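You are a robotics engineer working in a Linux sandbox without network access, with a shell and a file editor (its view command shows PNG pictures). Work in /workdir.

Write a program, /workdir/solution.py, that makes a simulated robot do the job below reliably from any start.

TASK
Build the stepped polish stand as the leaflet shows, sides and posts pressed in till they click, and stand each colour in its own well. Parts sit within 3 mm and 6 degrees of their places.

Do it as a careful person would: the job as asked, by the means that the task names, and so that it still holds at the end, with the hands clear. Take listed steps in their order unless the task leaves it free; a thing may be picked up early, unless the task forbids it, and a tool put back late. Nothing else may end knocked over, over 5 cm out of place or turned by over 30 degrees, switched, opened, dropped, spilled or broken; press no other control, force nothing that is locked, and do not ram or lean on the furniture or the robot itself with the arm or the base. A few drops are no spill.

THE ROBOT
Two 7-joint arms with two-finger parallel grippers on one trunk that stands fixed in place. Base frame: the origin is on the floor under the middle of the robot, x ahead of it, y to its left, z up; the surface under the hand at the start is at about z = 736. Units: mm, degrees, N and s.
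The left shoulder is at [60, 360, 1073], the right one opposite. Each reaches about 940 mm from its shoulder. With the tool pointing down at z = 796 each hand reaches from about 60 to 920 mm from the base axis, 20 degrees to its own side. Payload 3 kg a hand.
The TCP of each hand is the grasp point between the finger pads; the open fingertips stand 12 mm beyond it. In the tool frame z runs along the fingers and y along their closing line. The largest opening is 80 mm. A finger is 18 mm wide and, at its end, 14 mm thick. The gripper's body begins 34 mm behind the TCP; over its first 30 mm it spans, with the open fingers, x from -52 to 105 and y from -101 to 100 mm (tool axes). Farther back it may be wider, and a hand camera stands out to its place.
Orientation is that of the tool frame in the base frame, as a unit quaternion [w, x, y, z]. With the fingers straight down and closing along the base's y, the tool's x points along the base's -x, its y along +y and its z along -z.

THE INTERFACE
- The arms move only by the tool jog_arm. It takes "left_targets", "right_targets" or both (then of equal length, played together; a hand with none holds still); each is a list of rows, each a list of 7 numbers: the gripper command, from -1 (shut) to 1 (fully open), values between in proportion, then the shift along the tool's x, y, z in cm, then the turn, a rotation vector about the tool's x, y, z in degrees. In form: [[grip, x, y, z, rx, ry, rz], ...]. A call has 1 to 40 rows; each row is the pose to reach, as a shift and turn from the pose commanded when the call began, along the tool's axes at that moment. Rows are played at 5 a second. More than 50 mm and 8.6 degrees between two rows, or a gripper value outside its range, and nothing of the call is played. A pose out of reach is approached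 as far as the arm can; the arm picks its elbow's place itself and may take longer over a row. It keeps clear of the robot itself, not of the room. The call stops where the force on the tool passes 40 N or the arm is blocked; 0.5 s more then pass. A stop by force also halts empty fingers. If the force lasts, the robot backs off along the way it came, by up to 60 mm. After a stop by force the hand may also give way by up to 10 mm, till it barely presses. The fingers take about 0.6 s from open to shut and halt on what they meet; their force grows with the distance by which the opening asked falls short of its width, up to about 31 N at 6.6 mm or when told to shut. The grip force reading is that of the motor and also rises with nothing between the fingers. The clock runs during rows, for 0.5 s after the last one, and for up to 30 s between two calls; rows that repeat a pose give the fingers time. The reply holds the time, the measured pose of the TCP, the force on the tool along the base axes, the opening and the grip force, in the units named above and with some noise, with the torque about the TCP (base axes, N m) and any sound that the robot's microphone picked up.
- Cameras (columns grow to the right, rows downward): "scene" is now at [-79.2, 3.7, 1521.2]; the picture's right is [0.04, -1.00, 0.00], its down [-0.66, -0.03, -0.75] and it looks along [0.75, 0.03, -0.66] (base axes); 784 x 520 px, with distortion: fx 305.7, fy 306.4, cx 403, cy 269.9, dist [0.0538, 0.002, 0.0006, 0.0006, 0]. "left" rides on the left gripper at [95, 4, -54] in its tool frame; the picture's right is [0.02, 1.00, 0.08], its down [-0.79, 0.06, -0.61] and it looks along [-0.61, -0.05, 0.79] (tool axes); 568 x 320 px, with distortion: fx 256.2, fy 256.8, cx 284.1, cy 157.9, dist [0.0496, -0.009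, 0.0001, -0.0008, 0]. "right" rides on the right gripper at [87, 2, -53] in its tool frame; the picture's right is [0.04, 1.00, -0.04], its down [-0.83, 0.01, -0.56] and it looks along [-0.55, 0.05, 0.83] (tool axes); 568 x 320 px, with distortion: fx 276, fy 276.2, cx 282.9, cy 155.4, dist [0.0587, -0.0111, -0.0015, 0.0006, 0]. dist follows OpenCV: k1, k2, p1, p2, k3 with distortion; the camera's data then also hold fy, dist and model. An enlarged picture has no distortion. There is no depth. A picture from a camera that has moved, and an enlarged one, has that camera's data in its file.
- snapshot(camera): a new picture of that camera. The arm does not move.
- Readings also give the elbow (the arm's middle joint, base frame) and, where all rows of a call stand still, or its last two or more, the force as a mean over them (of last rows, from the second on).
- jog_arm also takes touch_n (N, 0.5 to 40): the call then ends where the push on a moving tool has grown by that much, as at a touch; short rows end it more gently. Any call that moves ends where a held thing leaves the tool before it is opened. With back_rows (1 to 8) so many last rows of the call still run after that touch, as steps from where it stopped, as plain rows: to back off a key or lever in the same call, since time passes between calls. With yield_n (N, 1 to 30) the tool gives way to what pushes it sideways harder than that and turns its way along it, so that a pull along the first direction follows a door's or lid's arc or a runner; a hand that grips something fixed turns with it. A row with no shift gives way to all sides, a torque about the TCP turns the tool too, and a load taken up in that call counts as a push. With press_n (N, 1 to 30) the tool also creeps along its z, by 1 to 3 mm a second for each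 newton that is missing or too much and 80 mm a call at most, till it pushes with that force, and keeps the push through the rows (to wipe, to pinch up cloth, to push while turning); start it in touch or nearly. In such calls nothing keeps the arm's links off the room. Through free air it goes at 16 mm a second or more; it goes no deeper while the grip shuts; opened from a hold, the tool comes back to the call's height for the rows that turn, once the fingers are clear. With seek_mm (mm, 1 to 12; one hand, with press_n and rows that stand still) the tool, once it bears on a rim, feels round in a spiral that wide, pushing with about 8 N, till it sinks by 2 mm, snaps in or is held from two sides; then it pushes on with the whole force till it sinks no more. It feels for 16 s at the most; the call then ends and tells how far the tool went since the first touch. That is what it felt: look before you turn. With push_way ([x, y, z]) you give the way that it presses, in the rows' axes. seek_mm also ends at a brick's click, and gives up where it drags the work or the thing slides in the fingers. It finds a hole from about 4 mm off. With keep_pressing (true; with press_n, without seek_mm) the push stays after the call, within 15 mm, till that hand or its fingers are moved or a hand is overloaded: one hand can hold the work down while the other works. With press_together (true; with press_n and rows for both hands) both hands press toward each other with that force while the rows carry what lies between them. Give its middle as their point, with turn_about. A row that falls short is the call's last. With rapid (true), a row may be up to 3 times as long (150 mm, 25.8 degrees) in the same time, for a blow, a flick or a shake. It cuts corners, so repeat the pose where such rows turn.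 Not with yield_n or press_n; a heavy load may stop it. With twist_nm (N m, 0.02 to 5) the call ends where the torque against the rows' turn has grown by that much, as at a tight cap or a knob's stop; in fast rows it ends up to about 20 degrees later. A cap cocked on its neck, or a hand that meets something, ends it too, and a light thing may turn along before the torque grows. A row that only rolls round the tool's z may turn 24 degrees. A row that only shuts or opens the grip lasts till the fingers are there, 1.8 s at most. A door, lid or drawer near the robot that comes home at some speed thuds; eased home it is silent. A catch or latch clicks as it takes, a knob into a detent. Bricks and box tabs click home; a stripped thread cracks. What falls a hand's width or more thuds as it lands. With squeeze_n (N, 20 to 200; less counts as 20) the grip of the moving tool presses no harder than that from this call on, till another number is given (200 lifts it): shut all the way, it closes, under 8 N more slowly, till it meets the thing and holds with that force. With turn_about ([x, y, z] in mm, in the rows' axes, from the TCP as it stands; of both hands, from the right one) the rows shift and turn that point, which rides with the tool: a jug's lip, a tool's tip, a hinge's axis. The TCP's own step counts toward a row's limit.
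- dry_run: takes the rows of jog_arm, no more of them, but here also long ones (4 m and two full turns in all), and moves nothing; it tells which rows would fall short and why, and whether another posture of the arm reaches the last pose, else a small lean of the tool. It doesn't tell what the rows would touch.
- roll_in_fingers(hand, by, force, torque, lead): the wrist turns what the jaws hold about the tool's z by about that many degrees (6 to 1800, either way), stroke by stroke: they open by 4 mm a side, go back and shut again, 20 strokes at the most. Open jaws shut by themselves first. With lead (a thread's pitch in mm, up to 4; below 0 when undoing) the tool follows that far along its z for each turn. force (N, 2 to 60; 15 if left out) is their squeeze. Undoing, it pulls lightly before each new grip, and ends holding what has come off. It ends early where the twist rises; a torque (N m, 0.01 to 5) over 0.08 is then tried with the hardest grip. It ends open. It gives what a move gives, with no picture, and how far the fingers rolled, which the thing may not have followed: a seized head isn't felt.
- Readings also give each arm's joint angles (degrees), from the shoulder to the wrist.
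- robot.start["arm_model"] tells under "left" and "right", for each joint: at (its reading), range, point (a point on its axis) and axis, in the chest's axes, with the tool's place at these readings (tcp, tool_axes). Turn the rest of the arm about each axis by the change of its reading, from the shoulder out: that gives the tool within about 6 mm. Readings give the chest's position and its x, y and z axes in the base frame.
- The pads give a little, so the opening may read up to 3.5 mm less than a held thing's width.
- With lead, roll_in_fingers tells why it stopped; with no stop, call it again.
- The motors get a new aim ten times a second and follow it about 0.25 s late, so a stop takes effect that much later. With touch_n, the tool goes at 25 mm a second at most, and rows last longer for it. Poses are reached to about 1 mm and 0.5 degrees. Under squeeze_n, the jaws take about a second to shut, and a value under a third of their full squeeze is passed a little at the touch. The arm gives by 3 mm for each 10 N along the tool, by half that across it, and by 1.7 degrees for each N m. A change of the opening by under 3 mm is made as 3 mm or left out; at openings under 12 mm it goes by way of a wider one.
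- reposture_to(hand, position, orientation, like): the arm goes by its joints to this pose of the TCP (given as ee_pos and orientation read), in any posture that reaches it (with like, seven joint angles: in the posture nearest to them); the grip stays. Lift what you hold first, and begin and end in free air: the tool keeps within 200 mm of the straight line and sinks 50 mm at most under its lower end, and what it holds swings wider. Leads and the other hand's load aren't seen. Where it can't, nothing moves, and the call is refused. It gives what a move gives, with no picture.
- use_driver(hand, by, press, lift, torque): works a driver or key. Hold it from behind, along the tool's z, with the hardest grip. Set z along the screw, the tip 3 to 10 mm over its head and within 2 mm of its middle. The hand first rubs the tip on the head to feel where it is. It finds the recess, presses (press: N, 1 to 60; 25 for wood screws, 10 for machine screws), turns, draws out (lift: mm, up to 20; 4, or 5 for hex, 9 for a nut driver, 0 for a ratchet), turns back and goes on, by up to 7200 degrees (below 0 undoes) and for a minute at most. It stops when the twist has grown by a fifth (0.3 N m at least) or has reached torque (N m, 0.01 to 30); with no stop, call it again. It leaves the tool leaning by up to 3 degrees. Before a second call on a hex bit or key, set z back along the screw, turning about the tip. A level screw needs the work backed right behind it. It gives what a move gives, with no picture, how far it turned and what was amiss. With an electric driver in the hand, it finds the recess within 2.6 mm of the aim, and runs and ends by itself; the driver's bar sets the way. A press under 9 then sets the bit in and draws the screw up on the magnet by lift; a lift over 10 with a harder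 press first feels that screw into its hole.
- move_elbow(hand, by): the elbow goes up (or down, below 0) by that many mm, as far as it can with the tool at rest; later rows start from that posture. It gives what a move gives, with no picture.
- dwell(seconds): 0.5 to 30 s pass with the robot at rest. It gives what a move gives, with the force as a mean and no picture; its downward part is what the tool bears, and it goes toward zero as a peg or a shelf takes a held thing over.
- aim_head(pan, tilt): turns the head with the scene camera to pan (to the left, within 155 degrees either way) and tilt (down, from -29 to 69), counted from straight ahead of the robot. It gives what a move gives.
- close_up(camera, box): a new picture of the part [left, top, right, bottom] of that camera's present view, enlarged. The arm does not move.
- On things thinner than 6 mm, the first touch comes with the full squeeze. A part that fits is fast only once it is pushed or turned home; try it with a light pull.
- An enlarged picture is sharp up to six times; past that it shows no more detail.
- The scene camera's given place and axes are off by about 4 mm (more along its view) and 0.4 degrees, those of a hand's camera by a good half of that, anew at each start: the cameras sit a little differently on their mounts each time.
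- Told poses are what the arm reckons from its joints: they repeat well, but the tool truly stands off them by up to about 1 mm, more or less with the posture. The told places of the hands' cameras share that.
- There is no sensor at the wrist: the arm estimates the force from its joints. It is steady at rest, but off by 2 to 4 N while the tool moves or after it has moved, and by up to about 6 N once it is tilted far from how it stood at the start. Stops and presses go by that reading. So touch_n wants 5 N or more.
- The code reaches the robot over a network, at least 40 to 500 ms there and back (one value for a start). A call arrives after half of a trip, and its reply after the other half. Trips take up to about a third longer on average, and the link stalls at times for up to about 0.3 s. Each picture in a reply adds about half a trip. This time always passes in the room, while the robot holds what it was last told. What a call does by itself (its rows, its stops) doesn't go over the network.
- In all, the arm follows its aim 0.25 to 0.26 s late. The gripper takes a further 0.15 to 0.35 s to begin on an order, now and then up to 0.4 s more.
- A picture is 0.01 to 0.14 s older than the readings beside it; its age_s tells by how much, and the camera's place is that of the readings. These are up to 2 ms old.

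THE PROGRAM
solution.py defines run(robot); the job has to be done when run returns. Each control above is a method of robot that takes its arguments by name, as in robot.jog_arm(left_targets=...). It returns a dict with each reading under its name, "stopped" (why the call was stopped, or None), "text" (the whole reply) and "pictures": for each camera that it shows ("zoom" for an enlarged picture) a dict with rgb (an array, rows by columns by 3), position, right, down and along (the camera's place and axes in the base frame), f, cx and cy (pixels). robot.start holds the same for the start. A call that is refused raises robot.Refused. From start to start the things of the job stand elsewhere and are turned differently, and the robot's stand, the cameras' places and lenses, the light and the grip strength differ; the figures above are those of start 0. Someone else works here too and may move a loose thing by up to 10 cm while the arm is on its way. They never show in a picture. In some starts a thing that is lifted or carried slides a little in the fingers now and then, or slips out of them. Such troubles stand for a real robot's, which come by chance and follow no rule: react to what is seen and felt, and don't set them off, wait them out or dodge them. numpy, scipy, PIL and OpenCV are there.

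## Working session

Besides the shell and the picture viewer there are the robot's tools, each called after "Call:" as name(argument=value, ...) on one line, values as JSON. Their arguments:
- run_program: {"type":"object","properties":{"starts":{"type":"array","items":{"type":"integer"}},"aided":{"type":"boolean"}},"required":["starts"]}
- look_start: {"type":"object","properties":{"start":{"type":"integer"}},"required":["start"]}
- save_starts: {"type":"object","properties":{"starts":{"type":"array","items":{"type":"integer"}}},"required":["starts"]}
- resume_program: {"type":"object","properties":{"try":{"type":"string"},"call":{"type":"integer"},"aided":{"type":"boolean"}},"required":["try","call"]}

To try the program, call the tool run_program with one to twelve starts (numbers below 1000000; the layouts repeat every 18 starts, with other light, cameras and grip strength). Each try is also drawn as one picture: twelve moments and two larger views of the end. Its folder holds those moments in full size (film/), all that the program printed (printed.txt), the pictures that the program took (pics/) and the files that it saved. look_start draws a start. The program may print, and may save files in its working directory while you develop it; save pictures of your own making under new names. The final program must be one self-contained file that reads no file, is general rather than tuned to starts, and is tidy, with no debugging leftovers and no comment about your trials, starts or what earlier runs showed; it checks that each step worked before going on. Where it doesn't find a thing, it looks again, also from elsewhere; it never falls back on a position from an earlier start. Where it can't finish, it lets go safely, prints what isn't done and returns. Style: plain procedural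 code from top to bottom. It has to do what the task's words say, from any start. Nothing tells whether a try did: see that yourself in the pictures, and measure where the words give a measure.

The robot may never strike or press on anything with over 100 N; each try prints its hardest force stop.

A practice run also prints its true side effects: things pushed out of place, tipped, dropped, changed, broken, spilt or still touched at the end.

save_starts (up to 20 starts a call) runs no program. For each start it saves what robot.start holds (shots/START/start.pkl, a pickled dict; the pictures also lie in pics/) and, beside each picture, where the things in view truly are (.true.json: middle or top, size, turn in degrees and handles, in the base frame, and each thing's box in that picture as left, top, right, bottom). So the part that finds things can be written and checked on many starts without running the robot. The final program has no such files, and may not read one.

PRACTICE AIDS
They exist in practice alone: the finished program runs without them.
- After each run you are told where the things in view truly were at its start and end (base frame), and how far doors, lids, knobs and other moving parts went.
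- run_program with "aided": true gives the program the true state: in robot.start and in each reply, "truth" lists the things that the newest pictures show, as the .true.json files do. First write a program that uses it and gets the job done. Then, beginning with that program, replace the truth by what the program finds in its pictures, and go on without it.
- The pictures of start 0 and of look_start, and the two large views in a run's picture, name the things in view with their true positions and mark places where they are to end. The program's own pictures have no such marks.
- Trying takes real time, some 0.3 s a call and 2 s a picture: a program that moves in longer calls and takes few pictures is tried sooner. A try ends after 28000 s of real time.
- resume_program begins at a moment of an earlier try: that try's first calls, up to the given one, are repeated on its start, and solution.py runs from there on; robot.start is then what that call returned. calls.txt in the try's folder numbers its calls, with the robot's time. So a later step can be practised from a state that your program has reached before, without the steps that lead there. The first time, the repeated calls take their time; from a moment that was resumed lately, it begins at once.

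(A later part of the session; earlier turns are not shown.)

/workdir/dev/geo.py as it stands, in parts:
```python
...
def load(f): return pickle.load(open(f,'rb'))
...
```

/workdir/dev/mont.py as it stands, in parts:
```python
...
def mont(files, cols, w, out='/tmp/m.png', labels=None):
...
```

View /tmp/m.png

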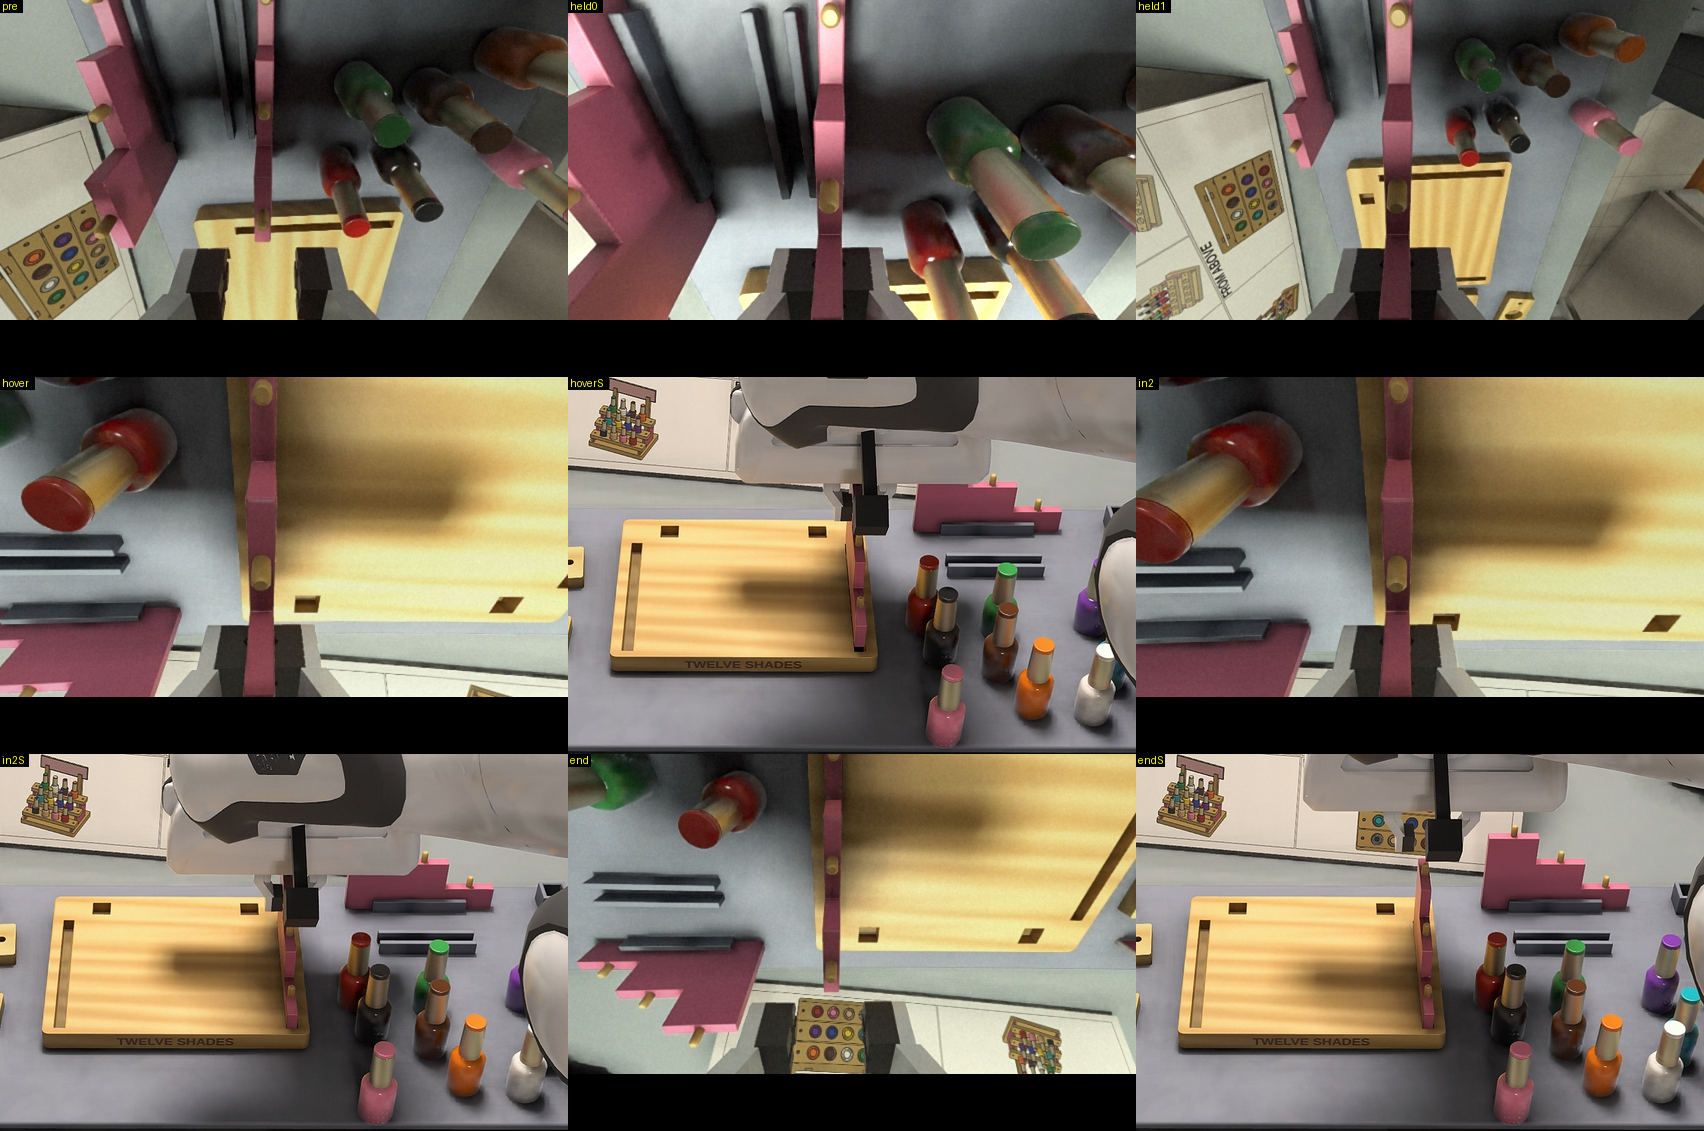

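```bash
cd /workdir && ls -R dev && cat dev/lib0.py && cat dev/geo.py && cat dev/mont.py && ls runs runs/*0* | head -120
```

```text
dev:
geo.py
lib0.py
meas.py
meas2.py
mont.py
import numpy as np, pickle, time
from scipy.spatial.transform import Rotation as Rot
S = {}
def R_of(q): return Rot.from_quat([q[1], q[2], q[3], q[0]]).as_matrix()
def q_of(R):
    q = Rot.from_matrix(R).as_quat(); return [q[3], q[0], q[1], q[2]]
def pose(h):
    r = S['r']; return np.array(r[h+'_ee_pos'], float), R_of(r[h+'_orientation'])
def Rz(a): return Rot.from_euler('z', a, degrees=True).as_matrix()
def Ry(a): return Rot.from_euler('y', a, degrees=True).as_matrix()
def Rx(a): return Rot.from_euler('x', a, degrees=True).as_matrix()
DOWN = np.diag([-1., 1, -1])
def rows_to(h, p, R, g, n=None):
    p0, R0 = pose(h)
    d = R0.T @ (np.array(p, float)-p0); w = Rot.from_matrix(R0.T @ R).as_rotvec(degrees=True)
    if n is None: n = int(max(1, np.ceil(np.linalg.norm(d)/40), np.ceil(np.linalg.norm(w)/8)))
    return [[g, *(d*k/n/10), *(w*k/n)] for k in range(1, n+1)]
def go(h, p, R, g=1, **kw):
    r = S['robot'].jog_arm(**{h+'_targets': rows_to(h, p, R, g)}, **kw)
    S['r'] = r
    print('go', h, np.round(p,1), '->', r[h+'_ee_pos'], r['stopped'], r[h+'_joint angles'], list(r['pictures']))
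    return r
N=[0]
def keep(name, pic):
    pickle.dump(pic, open(name+'.pkl','wb'))
def tool(az, tilt, flip=False):
    """tool pointing toward azimuth az, tilt from vertical; flip: camera on the upper side"""
    return Rz(az)@Ry(-tilt)@DOWN@(Rz(180) if flip else np.eye(3))
def shot(name, cam, box=None):
    robot=S['robot']
    r=robot.snapshot(camera=cam) if box is None else robot.close_up(camera=cam,box=[int(b) for b in box])
    p=dict(r['pictures'][cam if box is None else 'zoom']); p['cam']=cam
    p['reading']={k:v for k,v in r.items() if k not in('pictures','text')}
    keep(name,p); return p
def proj(pic,P):
    d=np.atleast_2d(P)-pic['position']; z=d@pic['along']; x=d@pic['right']/z; y=d@pic['down']/z
    k=pic['dist']; r2=x*x+y*y; g=1+k[0]*r2+k[1]*r2*r2
    return np.c_[pic['cx']+pic['f']*x*g, pic['cy']+pic['fy']*y*g]
def zoom(name,pic,P,k):
    H,W=pic['rgb'].shape[:2]; u,v=proj(pic,P)[0]; w,h=W/k/2,H/k/2
    u=np.clip(u,w,W-w); v=np.clip(v,h,H-h)
    return shot(name,pic['cam'],[u-w,v-h,u+w,v+h])
import numpy as np, pickle, cv2
def load(f): return pickle.load(open(f,'rb'))
def ray(pic,uv):
    uv=np.atleast_2d(uv).astype(float)
    x=(uv[:,0]-pic['cx'])/pic['f']; y=(uv[:,1]-pic['cy'])/pic.get('fy',pic['f'])
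    if 'dist' in pic:
        p=cv2.undistortPoints(np.c_[x,y][:,None],np.eye(3),np.array(pic['dist']))[:,0]; x,y=p.T
    return np.outer(x,pic['right'])+np.outer(y,pic['down'])+pic['along']
def onz(pic,uv,z):
    d=ray(pic,uv); return pic['position']+d*((z-pic['position'][2])/d[:,2])[:,None]
def onplane(pic,uv,p0,n):
    d=ray(pic,uv); return pic['position']+d*(((np.array(p0)-pic['position'])@n)/(d@n))[:,None]
import sys
from PIL import Image, ImageDraw
def mont(files, cols, w, out='/tmp/m.png', labels=None):
    ims=[Image.open(f).convert('RGB') if isinstance(f,str) else Image.fromarray(f) for f in files]
    h=max(int(im.height*w/im.width) for im in ims)
    rows=(len(ims)+cols-1)//cols
    M=Image.new('RGB',(cols*w,rows*h))
    for i,im in enumerate(ims):
        im=im.resize((w,int(im.height*w/im.width)),Image.LANCZOS)
        lab=labels[i] if labels else (files[i].replace('runs/','').replace('/pics','')[-36:] if isinstance(files[i],str) else str(i))
        d=ImageDraw.Draw(im); d.rectangle([0,0,6*len(lab)+4,12],fill=(0,0,0)); d.text((2,0),lab,fill=(255,255,0))
        M.paste(im,((i%cols)*w,(i//cols)*h))
    M.save(out)
if __name__=='__main__':
    mont(sys.argv[3:],int(sys.argv[1]),int(sys.argv[2]))
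runs:
002_start0
004_start1
004_start10
004_start11
004_start12
004_start2
004_start3
004_start4
004_start5
004_start6
004_start7
004_start8
004_start9
005_start0
006_start0
007_start0

runs/002_start0:
calls.txt
film
film.png
pics
printed.txt
scene.pkl
solution.py
z0.pkl
z1.pkl
z2.pkl
z3.pkl
z4.pkl
z5.pkl
z6.pkl
z7.pkl
z8.pkl

runs/004_start1:
calls.txt
film
film.png
pics
printed.txt
scene.pkl
solution.py
truth.pkl
z0.pkl
z1.pkl
z2.pkl
z3.pkl

runs/004_start10:
calls.txt
film
film.png
pics
printed.txt
scene.pkl
solution.py
truth.pkl
z0.pkl
z1.pkl
z2.pkl
z3.pkl

runs/004_start11:
calls.txt
film
film.png
pics
printed.txt
scene.pkl
solution.py
truth.pkl
z0.pkl
z1.pkl
z2.pkl
z3.pkl

runs/004_start12:
calls.txt
film
film.png
pics
printed.txt
scene.pkl
solution.py
truth.pkl
z0.pkl
z1.pkl
z2.pkl
z3.pkl

runs/004_start2:
calls.txt
film
film.png
pics
printed.txt
scene.pkl
solution.py
truth.pkl
z0.pkl
z1.pkl
z2.pkl
z3.pkl

runs/004_start3:
calls.txt
film
film.png
pics
printed.txt
scene.pkl
solution.py
truth.pkl
z0.pkl
z1.pkl
z2.pkl
z3.pkl
```

```bash
cd /workdir && cat solution.py && cat dev/meas2.py
```

```text
import numpy as np, pickle, time
from scipy.spatial.transform import Rotation as Rot
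S = {}
def R_of(q): return Rot.from_quat([q[1], q[2], q[3], q[0]]).as_matrix()
def q_of(R):
    q = Rot.from_matrix(R).as_quat(); return [q[3], q[0], q[1], q[2]]
def pose(h):
    r = S['r']; return np.array(r[h+'_ee_pos'], float), R_of(r[h+'_orientation'])
def Rz(a): return Rot.from_euler('z', a, degrees=True).as_matrix()
def Ry(a): return Rot.from_euler('y', a, degrees=True).as_matrix()
def Rx(a): return Rot.from_euler('x', a, degrees=True).as_matrix()
DOWN = np.diag([-1., 1, -1])
def rows_to(h, p, R, g, n=None):
    p0, R0 = S.get('aim'+h) or pose(h); S['aim'+h]=(np.array(p,float),R)
    d = R0.T @ (np.array(p, float)-p0); w = Rot.from_matrix(R0.T @ R).as_rotvec(degrees=True)
    if n is None: n = int(max(1, np.ceil(np.linalg.norm(d)/40), np.ceil(np.linalg.norm(w)/8)))
    return [[g, *(d*k/n/10), *(w*k/n)] for k in range(1, n+1)]
def go(h, p, R, g=1, **kw):
    r = S['robot'].jog_arm(**{h+'_targets': rows_to(h, p, R, g)}, **kw)
    S['r'] = r
    print('go', h, np.round(p,1), '->', r[h+'_ee_pos'], r['stopped'], r[h+'_joint angles'], list(r['pictures']))
    return r
N=[0]
def keep(name, pic):
    pickle.dump(pic, open(name+'.pkl','wb'))
def tool(az, tilt, flip=False):
    """tool pointing toward azimuth az, tilt from vertical; flip: camera on the upper side"""
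    return Rz(az)@Ry(-tilt)@DOWN@(Rz(180) if flip else np.eye(3))
def shot(name, cam, box=None):
    robot=S['robot']
    r=robot.snapshot(camera=cam) if box is None else robot.close_up(camera=cam,box=[int(b) for b in box])
    p=dict(r['pictures'][cam if box is None else 'zoom']); p['cam']=cam
    p['reading']={k:v for k,v in r.items() if k not in('pictures','text')}
    keep(name,p); return p
def proj(pic,P):
    d=np.atleast_2d(P)-pic['position']; z=d@pic['along']; x=d@pic['right']/z; y=d@pic['down']/z
    k=pic['dist']; r2=x*x+y*y; g=1+k[0]*r2+k[1]*r2*r2
    return np.c_[pic['cx']+pic['f']*x*g, pic['cy']+pic['fy']*y*g]
def zoom(name,pic,P,k):
    H,W=pic['rgb'].shape[:2]; u,v=proj(pic,P)[0]; w,h=W/k/2,H/k/2
    u=np.clip(u,w,W-w); v=np.clip(v,h,H-h)
    return shot(name,pic['cam'],[u-w,v-h,u+w,v+h])
def rep(tag,h='right'):
    r=S['r']; extra={k:v for k,v in r.items() if not k.startswith(('left','right','chest','head','pict','text','truth'))}
    print(tag,r[h+'_ee_pos'],r[h+'_orientation'],'F',r[h+'_force'],'M',r[h+'_moment'],'gap',r[h+'_finger_gap'],r[h+'_finger_force'],extra)
def mv(p,R,g,n=None,hold=0,h='right',tag='',**kw):
    rows=rows_to(h,p,R,g,n); rows+=[rows[-1]]*hold
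    S['r']=S['robot'].jog_arm(**{h+'_targets':rows},**kw); q,Q=pose(h)
    if S['r']['stopped']: S['aim'+h]=None
    print(tag,'err',np.round(q-p,2),np.round(Rot.from_matrix(Q@R.T).as_rotvec(degrees=True),2),end=' '); rep('',h)
def run(robot):
    S['robot']=robot; S['r']=robot.start
    go('left',[400,520,1050],DOWN); sc=shot('sc','scene')
    s=.932; z0=742.55; up=np.array([0,0,1.]); G=tool(0,30,True); gp=np.array([10,0,48])*s
    R=Rz(88.6)@G; p=np.array([780.5,-181.3,z0])+Rz(88.6)@gp
    mv([650,-150,1050],Rz(88.6)@tool(0,0,False),-.4)
    G=tool(0,0,False); gp=np.array([36,0,70])*s
    R=Rz(88.6)@G; p=np.array([780.5,-181.3,z0])+Rz(88.6)@gp
    mv(p+200*up,R,-.4); mv(p+60*up,R,-.4); mv(p+60*up,R,-.4); shot('pre','right'); mv(p,R,-.4,6); mv(p,R,-.4)
    mv(p,R,-1,tag='close'); shot('held0','right'); mv(p+30*up,R,-1,4); mv(p+130*up,R,-1); shot('held1','right')
    B=Rz(2.46); R=B@G; p=np.array([750.7,35.4,z0])+B@(np.array([-14,-100,8])*s+gp)
    mv(p+130*up,R,-1); mv(p+16*up,R,-1,6)
    for i in range(4): mv(p+16*up,R,-1,tag='settle')
    for d in ([.3,0,0],[.3,0,0],[.3,0,0],[-.3,0,0],[-.3,0,0],[-.3,0,0],[0,.3,0],[0,.3,0],[0,-.3,0],[0,-.3,0]):
        q,Q=S['aimright'] or pose('right'); mv(q+d,Q,-1,tag=str(d))
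    mv(p+16*up,R,-1,hold=3,tag='settle')
    shot('hover','right'); zoom('hoverS',sc,p-50*up,6)
    mv(p+7*up,R,-1,9,tag='in',touch_n=7); shot('in','right')
    for i in range(14):
        q,Q=S['aimright'] or pose('right'); mv(q-1.2*up,Q,-1,tag='step')
        if abs(S['r']['right_force'][2])>30: break
    shot('in2','right'); zoom('in2S',sc,p-50*up,6)
    q,Q=S['aimright'] or pose('right'); mv(q+4*up,Q,-1); q,Q=S['aimright'] or pose('right'); mv(q,Q,-.4); mv(q+70*up,Q,-.4); shot('end','right'); zoom('endS',sc,p-50*up,6)
    print(' '*3000)
from meas import *
P.update(pa=14.9,pb=14.9,ps=5.6,pt=4.8,pd=153)
for mm in(2,1,.6): solve(P,match(P,mm,['p0','p1']),['p0_x','p0_y','p0_a','p1_x','p1_y','p1_a','pH'],mm*2)
for mm in(.6,.5): solve(P,match(P,mm,things),list(P),mm*2)
print({k:round(float(P[k]),2) for k in 'pa pb pH pt ps pd du dv z bH gy gw gl sa sb dT dL h1 h2 h3 lH wr hr nH oH p0_x p0_y p0_a'.split()})
pickle.dump(P,open('/tmp/P2.pkl','wb'))
s=.932
def ortho(k,n,o,u,v,ur,vr,res=14):
    R=Rot.from_euler('z',P[n+'_a'],degrees=True).as_matrix(); t=np.array([P[n+'_x'],P[n+'_y'],P['z']])
    res=560/(ur[1]-ur[0])
    U,V=np.meshgrid(np.arange(*ur,1/res),np.arange(vr[1],vr[0],-1/res))
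    Q=(np.array(o)+U[...,None]*u+V[...,None]*v)*s@R.T+t
    g=proj(k,cam(k,P),Q.reshape(-1,3)).reshape(*U.shape,2).astype(np.float32)
    im=cv2.remap(pics[k]['rgb'],g[...,0],g[...,1],cv2.INTER_CUBIC); im=(np.sqrt(im/255.)*255).astype(np.uint8); ov=im.copy()
    for a in range(int(np.ceil(ur[0]/5))*5,ur[1],5):
        x=int(round((a-ur[0])*res)); cv2.line(ov,(x,0),(x,9999),(0,0,255),1); cv2.putText(im,str(a),(x+1,im.shape[0]-4),0,.35,(0,0,0))
    for a in range(int(np.ceil(vr[0]/5))*5,vr[1],5):
        y=int(round((vr[1]-a)*res)); cv2.line(ov,(0,y),(9999,y),(0,0,255),1); cv2.putText(im,str(a),(2,y-1),0,.35,(0,0,0))
    return cv2.addWeighted(im,.75,ov,.25,0)
ims=[ortho('R4a','p0',[0,8,0],X,Z,(-20,20),(157,187)),ortho('R0a','s0',[0,0,0],X,Z,(20,75),(65,106)),ortho('R0a','s0',[0,0,0],X,Z,(-27,28),(35,76)),
ortho('L1a','base',[0,70-8.4,0],X,Z,(54,94),(-4,26)),ortho('L1a','base',[0,95,0],X,Z,(25,65),(-4,26)),ortho('L3a','l1',[0,63+15.5,0],X,Z,(-20,20),(-8,22)),
ortho('S1','oran',[0,0,0],np.array([.26,.966,0]),Z,(-55,55),(0,82)),ortho('R1','base',[0,0,12],X,Y,(-20,160),(-410,-275)),ortho('L5a','sign',[-2.5,0,0],Y,Z,(30,110),(-3,57))]
mont(ims,3,560)
```

View /workdir/start0/pics/000_scene.png

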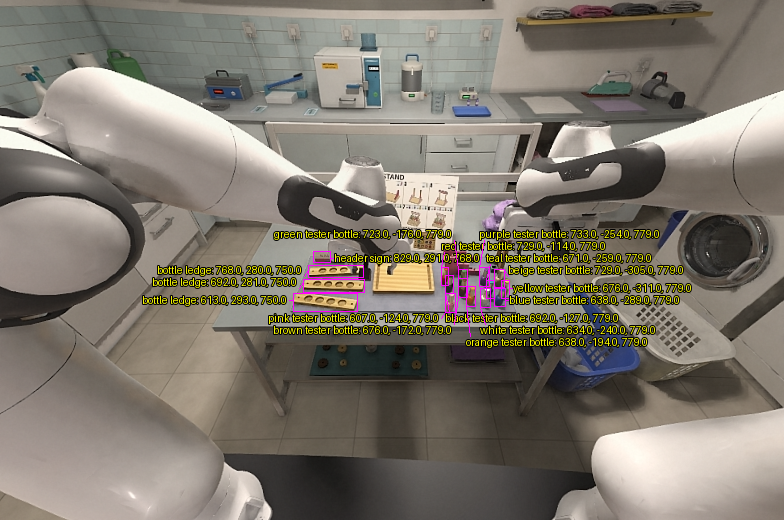

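```bash
cd /workdir && cat dev/meas.py && ls runs/004_start1/pics runs/005_start0 runs/005_start0/pics runs/007_start0/pics && cat runs/004_start1/solution.py | tail -25 && python3 - <<'E'
import pickle,numpy as np
s=pickle.load(open('shots/0/start.pkl','rb'))
print(s.keys()); print(s['arm_model']); print({k:v for k,v in s['pictures']['scene'].items() if k!='rgb'}); print({k:v for k,v in s['pictures']['left'].items() if k!='rgb'})
E
```

```text
import numpy as np, cv2, glob, os, sys, pickle
from scipy.spatial.transform import Rotation as Rot
from scipy.optimize import least_squares
from geo import load
from mont import mont
np.set_printoptions(precision=2,suppress=True,linewidth=200)
D='../runs/005_start0/'
X,Y,Z=np.eye(3)
def seg(a,b,n1,n2,n):
    a,b=np.array(a,float),np.array(b,float); t=np.linspace(.08,.92,n)[:,None]
    return np.c_[a+(b-a)*t,np.tile(np.r_[(b-a)/np.linalg.norm(b-a),n1,n2],(n,1))]
def rect(x0,x1,y0,y1,z,sg,nx,ny,up=Z):
    return [seg([x0,y0,z],[x1,y0,z],up,-sg*Y,nx),seg([x0,y1,z],[x1,y1,z],up,sg*Y,nx),seg([x0,y0,z],[x0,y1,z],up,-sg*X,ny),seg([x1,y0,z],[x1,y1,z],up,sg*X,ny)]
def circ(x,y,z,r,sg,n):
    a=np.arange(n)*2*np.pi/n; c,s,o=np.cos(a),np.sin(a),0*a
    return np.c_[x+r*c,y+r*s,z+o,-s,c,o,o,o,o+1,sg*c,sg*s,o]
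def verts(x0,x1,y0,y1,z0,z1,n):
    return [seg([x,y,z0],[x,y,z1],sx*X,sy*Y,n) for x,sx in((x0,-1),(x1,1)) for y,sy in((y0,-1),(y1,1))]
def base(p):
    E=rect(-p['bL']/2,p['bL']/2,-p['bW']/2,p['bW']/2,p['bH'],1,30,30)+rect(-p['bL']/2,p['bL']/2,-p['bW']/2,p['bW']/2,0,1,10,10,-Z)
    for s in(-1,1):
        E+=rect(p['gx']-p['gl']/2,p['gx']+p['gl']/2,s*p['gy']-p['gw']/2,s*p['gy']+p['gw']/2,p['bH'],-1,25,5)
        E+=rect(p['sx']-p['sa']/2,p['sx']+p['sa']/2,s*p['sy']-p['sb']/2,s*p['sy']+p['sb']/2,p['bH'],-1,6,6)
    return np.vstack(E)
def ledge(p):
    E=rect(-p['lW']/2,p['lW']/2,-p['lL']/2,p['lL']/2,p['lH'],1,10,30)+rect(-p['lW']/2,p['lW']/2,-p['lL']/2,p['lL']/2,0,1,4,10,-Z)
    E+=[circ(0,k*p['wp'],p['lH'],p['wr'],-1,24) for k in(-1.5,-.5,.5,1.5)]+[circ(0,k*p['hy'],p['lH'],p['hr'],-1,12) for k in(-1,1)]
    return np.vstack(E)
def side(p):
    t=p['dT']/2; xs=[-p['dL']/2,p['dx1'],p['dx2'],p['dL']/2]; hs=[0,p['h1'],p['h2'],p['h3']]; E=[]
    for i in range(3):
        r=rect(xs[i],xs[i+1],-t,t,hs[i+1],1,12,4); E+=r[:3] if i<2 else r
        E+=verts(xs[i],0,-t,t,hs[i],hs[i+1],8)[:2]
    E+=verts(0,xs[3],-t,t,0,hs[3],20)[2:]+rect(xs[0],xs[3],-t,t,0,1,12,3,-Z)
    return np.vstack(E)
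def post(p):
    a=p['pa']/2; b=p['pb']/2
    E=verts(-a,a,-b,b,15,p['pH'],30)+rect(-a,-p['pt'],-b,b,p['pH'],1,2,6)+rect(p['pt'],a,-b,b,p['pH'],1,2,6)
    E+=[seg([sx*p['ps']/2,sy*b,p['pd']],[sx*p['ps']/2,sy*b,p['pH']-3],sy*Y,sy*Y,6) for sx in(-1,1) for sy in(-1,1)]
    E+=[seg([-p['ps']/2,sy*b,p['pd']],[p['ps']/2,sy*b,p['pd']],sy*Y,sy*Y,4) for sy in(-1,1)]
    return np.vstack(E)
def sign(p):
    a=p['nT']/2; b=p['nL']/2
    return np.vstack(verts(-a,a,-b,b,0,p['nH'],12)+rect(-a,a,-b,b,p['nH'],1,3,30))
def bottle(p): return circ(0,0,p['oH'],p['or'],1,24)
P=dict(bL=172,bW=213.5,bH=19.5,gx=-12.5,gl=132.5,gy=93.2,gw=9,sx=70,sy=65.3,sa=15.3,sb=15.5,lW=41,lL=210,lH=13,wp=39.2,wr=14.6,hy=93.2,hr=3.3,dT=8,dL=131.5,dx1=-22,dx2=22,h1=24,h2=51,h3=79,pa=15,pb=15,pH=168,pt=4.5,ps=6,pd=152,nT=5,nL=186,nH=50,oH=71,z=743)
P['or']=7.8
things={'base':(base,748.5,33.5,2.3),'l0':(ledge,613,293,-7),'l1':(ledge,692,281,0),'l2':(ledge,768,280,7),'sign':(sign,829,291,2),'s0':(side,778,-183,90),'s1':(side,854,-182,92),'p0':(post,787,-327,100),'p1':(post,845,-323,0)}
for t in load(D+'L0.pkl')['reading']['truth']:
    if 'tester' in t['name']: things[t['name'][:4]]=(bottle,t['centre'][0],t['centre'][1],0)
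for k,(f,x,y,a) in things.items(): P[k+'_x'],P[k+'_y'],P[k+'_a']=x,y,a
pics={os.path.basename(f)[:-4]:load(f) for f in sorted(glob.glob(D+'[LR]*.pkl'))}
for i in (1,2,3): pics[f'S{i}']=dict(load(f'../runs/002_start0/z{i}.pkl'),cam='scene')
sig={k:3. for k in P}
for c in('left','right','scene'):
    for i in range(6): P[f'{c}{i}']=0; sig[f'{c}{i}']=4 if i<3 else .5
for k in pics:
    if len(k)==2 and k[0]!='S':
        for i in range(3): P[f'{k}_{i}']=0; sig[f'{k}_{i}']=.3
P0=dict(P)
if os.path.exists('/tmp/P.pkl'): P.update(load('/tmp/P.pkl'))
for k,p in pics.items(): p['im']=cv2.GaussianBlur(np.sqrt(p['rgb'].astype(np.float32)*255),(0,0),.8)
def cam(k,P):
    p=pics[k]; R=np.c_[p['right'],p['down'],p['along']]; e=np.array([P[p['cam']+str(i)] for i in range(6)])
    o=np.array([P.get(f'{k[:2]}_{i}',0) for i in range(3)])
    return p['position']+R@e[:3]+o, R@Rot.from_rotvec(e[3:],degrees=True).as_matrix()
def proj(k,C,Q):
    p=pics[k]; d=(Q-C[0])@C[1]; x=d[:,0]/d[:,2]; y=d[:,1]/d[:,2]
    if 'dist' in p:
        k1,k2,p1,p2,k3=p['dist']; r2=np.minimum(x*x+y*y,3); g=1+k1*r2+k2*r2*r2
        x,y=x*g+2*p1*x*y+p2*(r2+2*x*x),y*g+p1*(r2+2*y*y)+2*p2*x*y
    return np.c_[p['cx']+p['f']*x+P['du'],p['cy']+p.get('fy',p['f'])*y+P['dv']]
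for k in('du','dv'): P.setdefault(k,0); P0[k]=0; sig[k]=1
def world(n,P):
    E=things[n][0](P); R=Rot.from_euler('z',P[n+'_a'],degrees=True).as_matrix()
    E=(E.reshape(-1,4,3)@R.T); E[:,0]+=[P[n+'_x'],P[n+'_y'],P['z']]; return E
def use(n,k):
    if k[0]=='L': return n in('base','l0','l1','l2','sign')
    if k[0]=='R': return n not in('l0','l1','l2','sign')
    return True
def match(P,mm,names):
    M=[]
    for n in names:
        E=world(n,P)
        for k,p in pics.items():
            if not use(n,k): continue
            C=cam(k,P); v=C[0]-E[:,0]; dist=np.linalg.norm(v,axis=1); v/=dist[:,None]
            uv=proj(k,C,E[:,0]); t=proj(k,C,E[:,0]+.1*E[:,1])-uv; t/=np.linalg.norm(t,axis=1)[:,None]; nr=np.c_[-t[:,1],t[:,0]]
            H,W=p['im'].shape[:2]
            ok=(((E[:,2]*v).sum(1)>.05)|((E[:,3]*v).sum(1)>.05))&(uv>4).all(1)&(uv<[W-5,H-5]).all(1)&(-v@C[1][:,2]>.3)
            i=np.flatnonzero(ok)
            if len(i)<3: continue
            sc=p['f']/dist[i]; rr=np.maximum(mm*sc,2); K=int(rr.max())+2; s=np.arange(-K,K+.1,.5)
            g=(uv[i,None]+nr[i,None]*s[None,:,None]).astype(np.float32); a=cv2.remap(p['im'],g[...,0],g[...,1],cv2.INTER_CUBIC,borderMode=cv2.BORDER_REPLICATE)
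            G=np.linalg.norm(a[:,2:]-a[:,:-2],axis=2); s=s[1:-1]
            pk=(G[:,1:-1]>=G[:,2:])&(G[:,1:-1]>G[:,:-2]); w=G[:,1:-1]*pk*np.exp(-(s[1:-1]/rr[:,None])**2)*(abs(s[1:-1])<=rr[:,None]); j=w.argmax(1)+1; r=np.arange(len(i))
            off=s[j]+.25*(G[r,j-1]-G[r,j+1])/(G[r,j-1]-2*G[r,j]+G[r,j+1]-1e-6); good=(w.max(1)>4)
            M.append((n,k,i[good],(uv[i]+nr[i]*off[:,None])[good],nr[i][good],np.hypot(.3,.08*sc[good])))
    return M
def solve(P,M,keys,fs):
    def res(x):
        Q=P; Q.update(zip(keys,x)); W={n:world(n,Q)[:,0] for n in {m[0] for m in M}}; C={k:cam(k,Q) for k in pics}
        r=np.concatenate([((proj(k,C[k],W[n][i])-uv)*nr).sum(1)/sg for n,k,i,uv,nr,sg in M])
        r=np.sign(r)*fs*np.sqrt(np.log1p((r/fs)**2))
        return np.r_[r/3,[(Q[k]-P0[k])/sig[k] for k in keys]]
    o=least_squares(res,[P[k] for k in keys],max_nfev=6,diff_step=None,x_scale=1.0); P.update(zip(keys,o.x)); print(len(o.fun),np.median(abs(o.fun))*3)
def draw(P,ks,cols=3):
    ims=[]
    for k in ks:
        im=cv2.resize(pics[k]['rgb'],None,fx=2,fy=2); C=cam(k,P)
        for n in things:
            E=world(n,P); v=C[0]-E[:,0]; ok=(((E[:,2]*v).sum(1)>0)|((E[:,3]*v).sum(1)>0))&(-v@C[1][:,2]>10)
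            for u in proj(k,C,E[ok,0]): cv2.circle(im,tuple(np.clip((u+.5)*2-.5,-99,9999).round().astype(int).tolist()),2,(0,255,0),-1)
        ims.append(im)
    mont(ims,cols,568,'/tmp/m.png',ks)
if __name__=='__main__':
    posek=[k for k in P if k[-2:] in('_x','_y','_a') or k[:4] in('left','righ','scen') or k=='z']
    easy=[n for n in things if things[n][0] in(ledge,base,bottle)]
    for mm in(6,4,3,2): solve(P,match(P,mm,easy),posek,mm*3)
    for mm in(5,3,2): solve(P,match(P,mm,[n for n in things if n not in easy]),[k for k in posek if k[:2] in('s0','s1','p0','p1','si')],mm*3)
    for mm in(2,1.5,1,.7,.5): solve(P,match(P,mm,things),list(P),mm*2)
    pickle.dump(P,open('/tmp/P.pkl','wb'))
    print({k:round(float(v),2) for k,v in P.items() if not(k.endswith('_a') and abs(v)<.05)})
    draw(P,['L1','L1a','L3a','L5a','R0a','R1a','R3a','R4a','S1'])
runs/004_start1/pics:
000_left.json
000_left.png
000_right.json
000_right.png
000_scene.json
000_scene.png
004_scene.json
004_scene.png
005_zoom.json
005_zoom.png
006_zoom.json
006_zoom.png
007_zoom.json
007_zoom.png
008_zoom.json
008_zoom.png

runs/005_start0:
L0.pkl
L0a.pkl
L0b.pkl
L1.pkl
L1a.pkl
L1b.pkl
L2.pkl
L2a.pkl
L2b.pkl
L3.pkl
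L3a.pkl
L4.pkl
L4a.pkl
L5.pkl
L5a.pkl
R0.pkl
R0a.pkl
R1.pkl
R1a.pkl
R2.pkl
R2a.pkl
R3.pkl
R3a.pkl
R3b.pkl
R4.pkl
R4a.pkl
R4b.pkl
calls.txt
film
film.png
hand0.pkl
hand1.pkl
hand2.pkl
hand3.pkl
pics
printed.txt
sc0.pkl
sc1.pkl
solution.py

runs/005_start0/pics:
000_left.json
000_left.png
000_right.json
000_right.png
000_scene.json
000_scene.png
002_scene.json
002_scene.png
011_left.json
011_left.png
012_zoom.json
012_zoom.png
013_zoom.json
013_zoom.png
016_left.json
016_left.png
017_zoom.json
017_zoom.png
018_zoom.json
018_zoom.png
021_left.json
021_left.png
022_zoom.json
022_zoom.png
023_zoom.json
023_zoom.png
025_left.json
025_left.png
026_zoom.json
026_zoom.png
029_left.json
029_left.png
030_zoom.json
030_zoom.png
032_left.json
032_left.png
033_zoom.json
033_zoom.png
036_scene.json
036_scene.png
037_zoom.json
037_zoom.png
039_zoom.json
039_zoom.png
042_zoom.json
042_zoom.png
044_zoom.json
044_zoom.png
051_right.json
051_right.png
052_zoom.json
052_zoom.png
057_right.json
057_right.png
058_zoom.json
058_zoom.png
063_right.json
063_right.png
064_zoom.json
064_zoom.png
069_right.json
069_right.png
070_zoom.json
070_zoom.png
071_zoom.json
071_zoom.png
076_right.json
076_right.png
077_zoom.json
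077_zoom.png
078_zoom.json
078_zoom.png

runs/007_start0/pics:
000_left.json
000_left.png
000_right.json
000_right.png
000_scene.json
000_scene.png
002_scene.json
002_scene.png
008_right.json
008_right.png
013_right.json
013_right.png
016_right.json
016_right.png
037_right.json
037_right.png
039_zoom.json
039_zoom.png
041_right.json
041_right.png
058_right.json
058_right.png
059_zoom.json
059_zoom.png
064_right.json
064_right.png
065_zoom.json
065_zoom.png
    r = S['robot'].jog_arm(**{h+'_targets': rows_to(h, p, R, g)}, **kw)
    S['r'] = r
    print('go', h, np.round(p,1), '->', r[h+'_ee_pos'], r['stopped'], r[h+'_joint angles'], list(r['pictures']))
    return r
N=[0]
def keep(name, pic):
    pickle.dump(pic, open(name+'.pkl','wb'))
def proj(pic,P):
    d=np.atleast_2d(P)-pic['position']; z=d@pic['along']; x=d@pic['right']/z; y=d@pic['down']/z
    k=pic['dist']; r2=x*x+y*y; g=1+k[0]*r2+k[1]*r2*r2
    return np.c_[pic['cx']+pic['f']*x*g, pic['cy']+pic['fy']*y*g]
def run(robot):
    S['robot']=robot; S['r']=robot.start
    T=robot.start['truth']; keep('truth',T)
    pan=robot.start['head pan, tilt'][0]
    L=np.mean([t['centre'] for t in T if 'ledge' in t['name']],0); B=np.mean([t['centre'] for t in T if 'tester' in t['name']],0)
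    z=T[0]['foot_top_z'][0]
    v=(L-B); v[2]=0; v/=np.linalg.norm(v); u=np.array([v[1],-v[0],0]); c=(L+B)/2+70*u; c[2]=z
    go('left',Rz(max(pan,0))@[330,560,1080],Rz(max(pan,0))@DOWN)
    go('right',Rz(min(pan,0))@[330,-560,1080],Rz(min(pan,0))@DOWN)
    r=robot.snapshot(camera='scene'); sc=r['pictures']['scene']; keep('scene',sc)
    for i,(a,b,h) in enumerate([(230,-30,130),(-10,-240,60),(-30,250,0),(0,0,0)]):
        p=proj(sc,c+a*u+b*v+[0,0,h])[0]; w=sc['f']/305*(70 if i<2 else 60)
        r=robot.close_up(camera='scene',box=[int(p[0]-w),int(p[1]-w*2/3),int(p[0]+w),int(p[1]+w*2/3)]); keep(f'z{i}',r['pictures']['zoom'])
    print(' '*3000)
dict_keys(['stopped', 'text', 'time_s', 'left_ee_pos', 'left_orientation', 'left_force', 'left_moment', 'left_finger_gap', 'left_finger_force', 'left_joint angles', 'left_elbow', 'right_ee_pos', 'right_orientation', 'right_force', 'right_moment', 'right_finger_gap', 'right_finger_force', 'right_joint angles', 'right_elbow', 'chest position', 'chest axes', 'head pan, tilt', 'pictures', 'arm_model'])
{'left': {'at': [21.39, -0.1, 7.87, 130.56, 0.0, 49.6, 29.27], 'range': [[-164.0, 164.0], [-99.0, 99.0], [-164.0, 164.0], [6.0, 174.0], [-164.0, 164.0], [-33.0, 179.0], [-209.0, 119.0]], 'point': [[60.0, 360.0, 0.0], [60.0, 360.0, 0.0], [59.5, 360.2, 316.0], [131.4, 319.9, 316.1], [433.1, 150.9, 129.7], [433.1, 150.9, 129.7], [509.7, 108.0, 22.7]], 'axis': [[0.0, 0.0, -1.0], [0.3648, 0.9311, 0.0], [0.0017, -0.0006, -1.0], [0.4889, 0.8724, 0.0002], [-0.6638, 0.3718, 0.6489], [0.4889, 0.8723, 0.0003], [0.0007, -0.0008, 1.0]], 'slides': [False, False, False, False, False, False, False], 'tcp': [509.7, 108.0, -77.3], 'tool_axes': [[-1.0, 0.0, 0.0007], [0.0, 1.0, 0.0008], [-0.0007, 0.0008, -1.0]]}, 'right': {'at': [2.27, -10.97, 4.73, 133.01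, 1.16, 57.97, 6.39], 'range': [[-164.0, 164.0], [-99.0, 99.0], [-164.0, 164.0], [6.0, 174.0], [-164.0, 164.0], [-33.0, 179.0], [-209.0, 119.0]], 'point': [[60.0, -360.0, 0.0], [60.0, -360.0, 0.0], [-0.1, -362.4, 310.2], [80.3, -352.4, 325.9], [447.1, -310.0, 191.8], [447.1, -310.0, 191.8], [534.4, -300.2, 84.8]], 'axis': [[0.0, 0.0, 1.0], [-0.0397, 0.9992, 0.0], [-0.1901, -0.0075, 0.9817], [-0.1204, 0.9926, -0.0157], [0.8421, 0.0938, -0.5311], [-0.1097, 0.994, 0.0015], [-0.001, 0.0014, -1.0]], 'slides': [False, False, False, False, False, False, False], 'tcp': [534.3, -300.1, -15.2], 'tool_axes': [[-1.0, 0.0015, 0.001], [0.0015, 1.0, 0.0014], [-0.001, 0.0014, -1.0]]}}
{'position': array([ -79.2,    3.7, 1521.2]), 'right': array([ 0.0439, -0.999 ,  0.    ]), 'down': array([-0.6632, -0.0292, -0.7478]), 'along': array([ 0.7471,  0.0329, -0.6639]), 'f': 305.7, 'cx': 403.0, 'cy': 269.9, 'fy': 306.4, 'dist': array([0.0538, 0.002 , 0.0006, 0.0006, 0.    ]), 'model': 'radial', 'age_s': 0.041}
{'position': array([ 414.1,  112.1, 1050. ]), 'right': array([-0.019 ,  0.9966, -0.0792]), 'down': array([0.7891, 0.0636, 0.611 ]), 'along': array([ 0.614 , -0.0509, -0.7877]), 'f': 256.2, 'cx': 284.1, 'cy': 157.9, 'fy': 256.8, 'dist': array([ 0.0496, -0.009 ,  0.0001, -0.0008,  0.    ]), 'model': 'radial', 'age_s': 0.041}
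```

```bash
cd /workdir && python3 - <<'E'
import sys; sys.path.insert(0,'dev')
from mont import mont; from geo import *
ims=[];l=[]
for n in (1,8):
    for k in ('scene','z0','z1','z2'):
        ims.append(load(f'runs/004_start{n}/{k}.pkl')['rgb']); l.append(f'{n} {k}')
mont(ims,2,784,labels=l)
E
```

```text
(no output)
```

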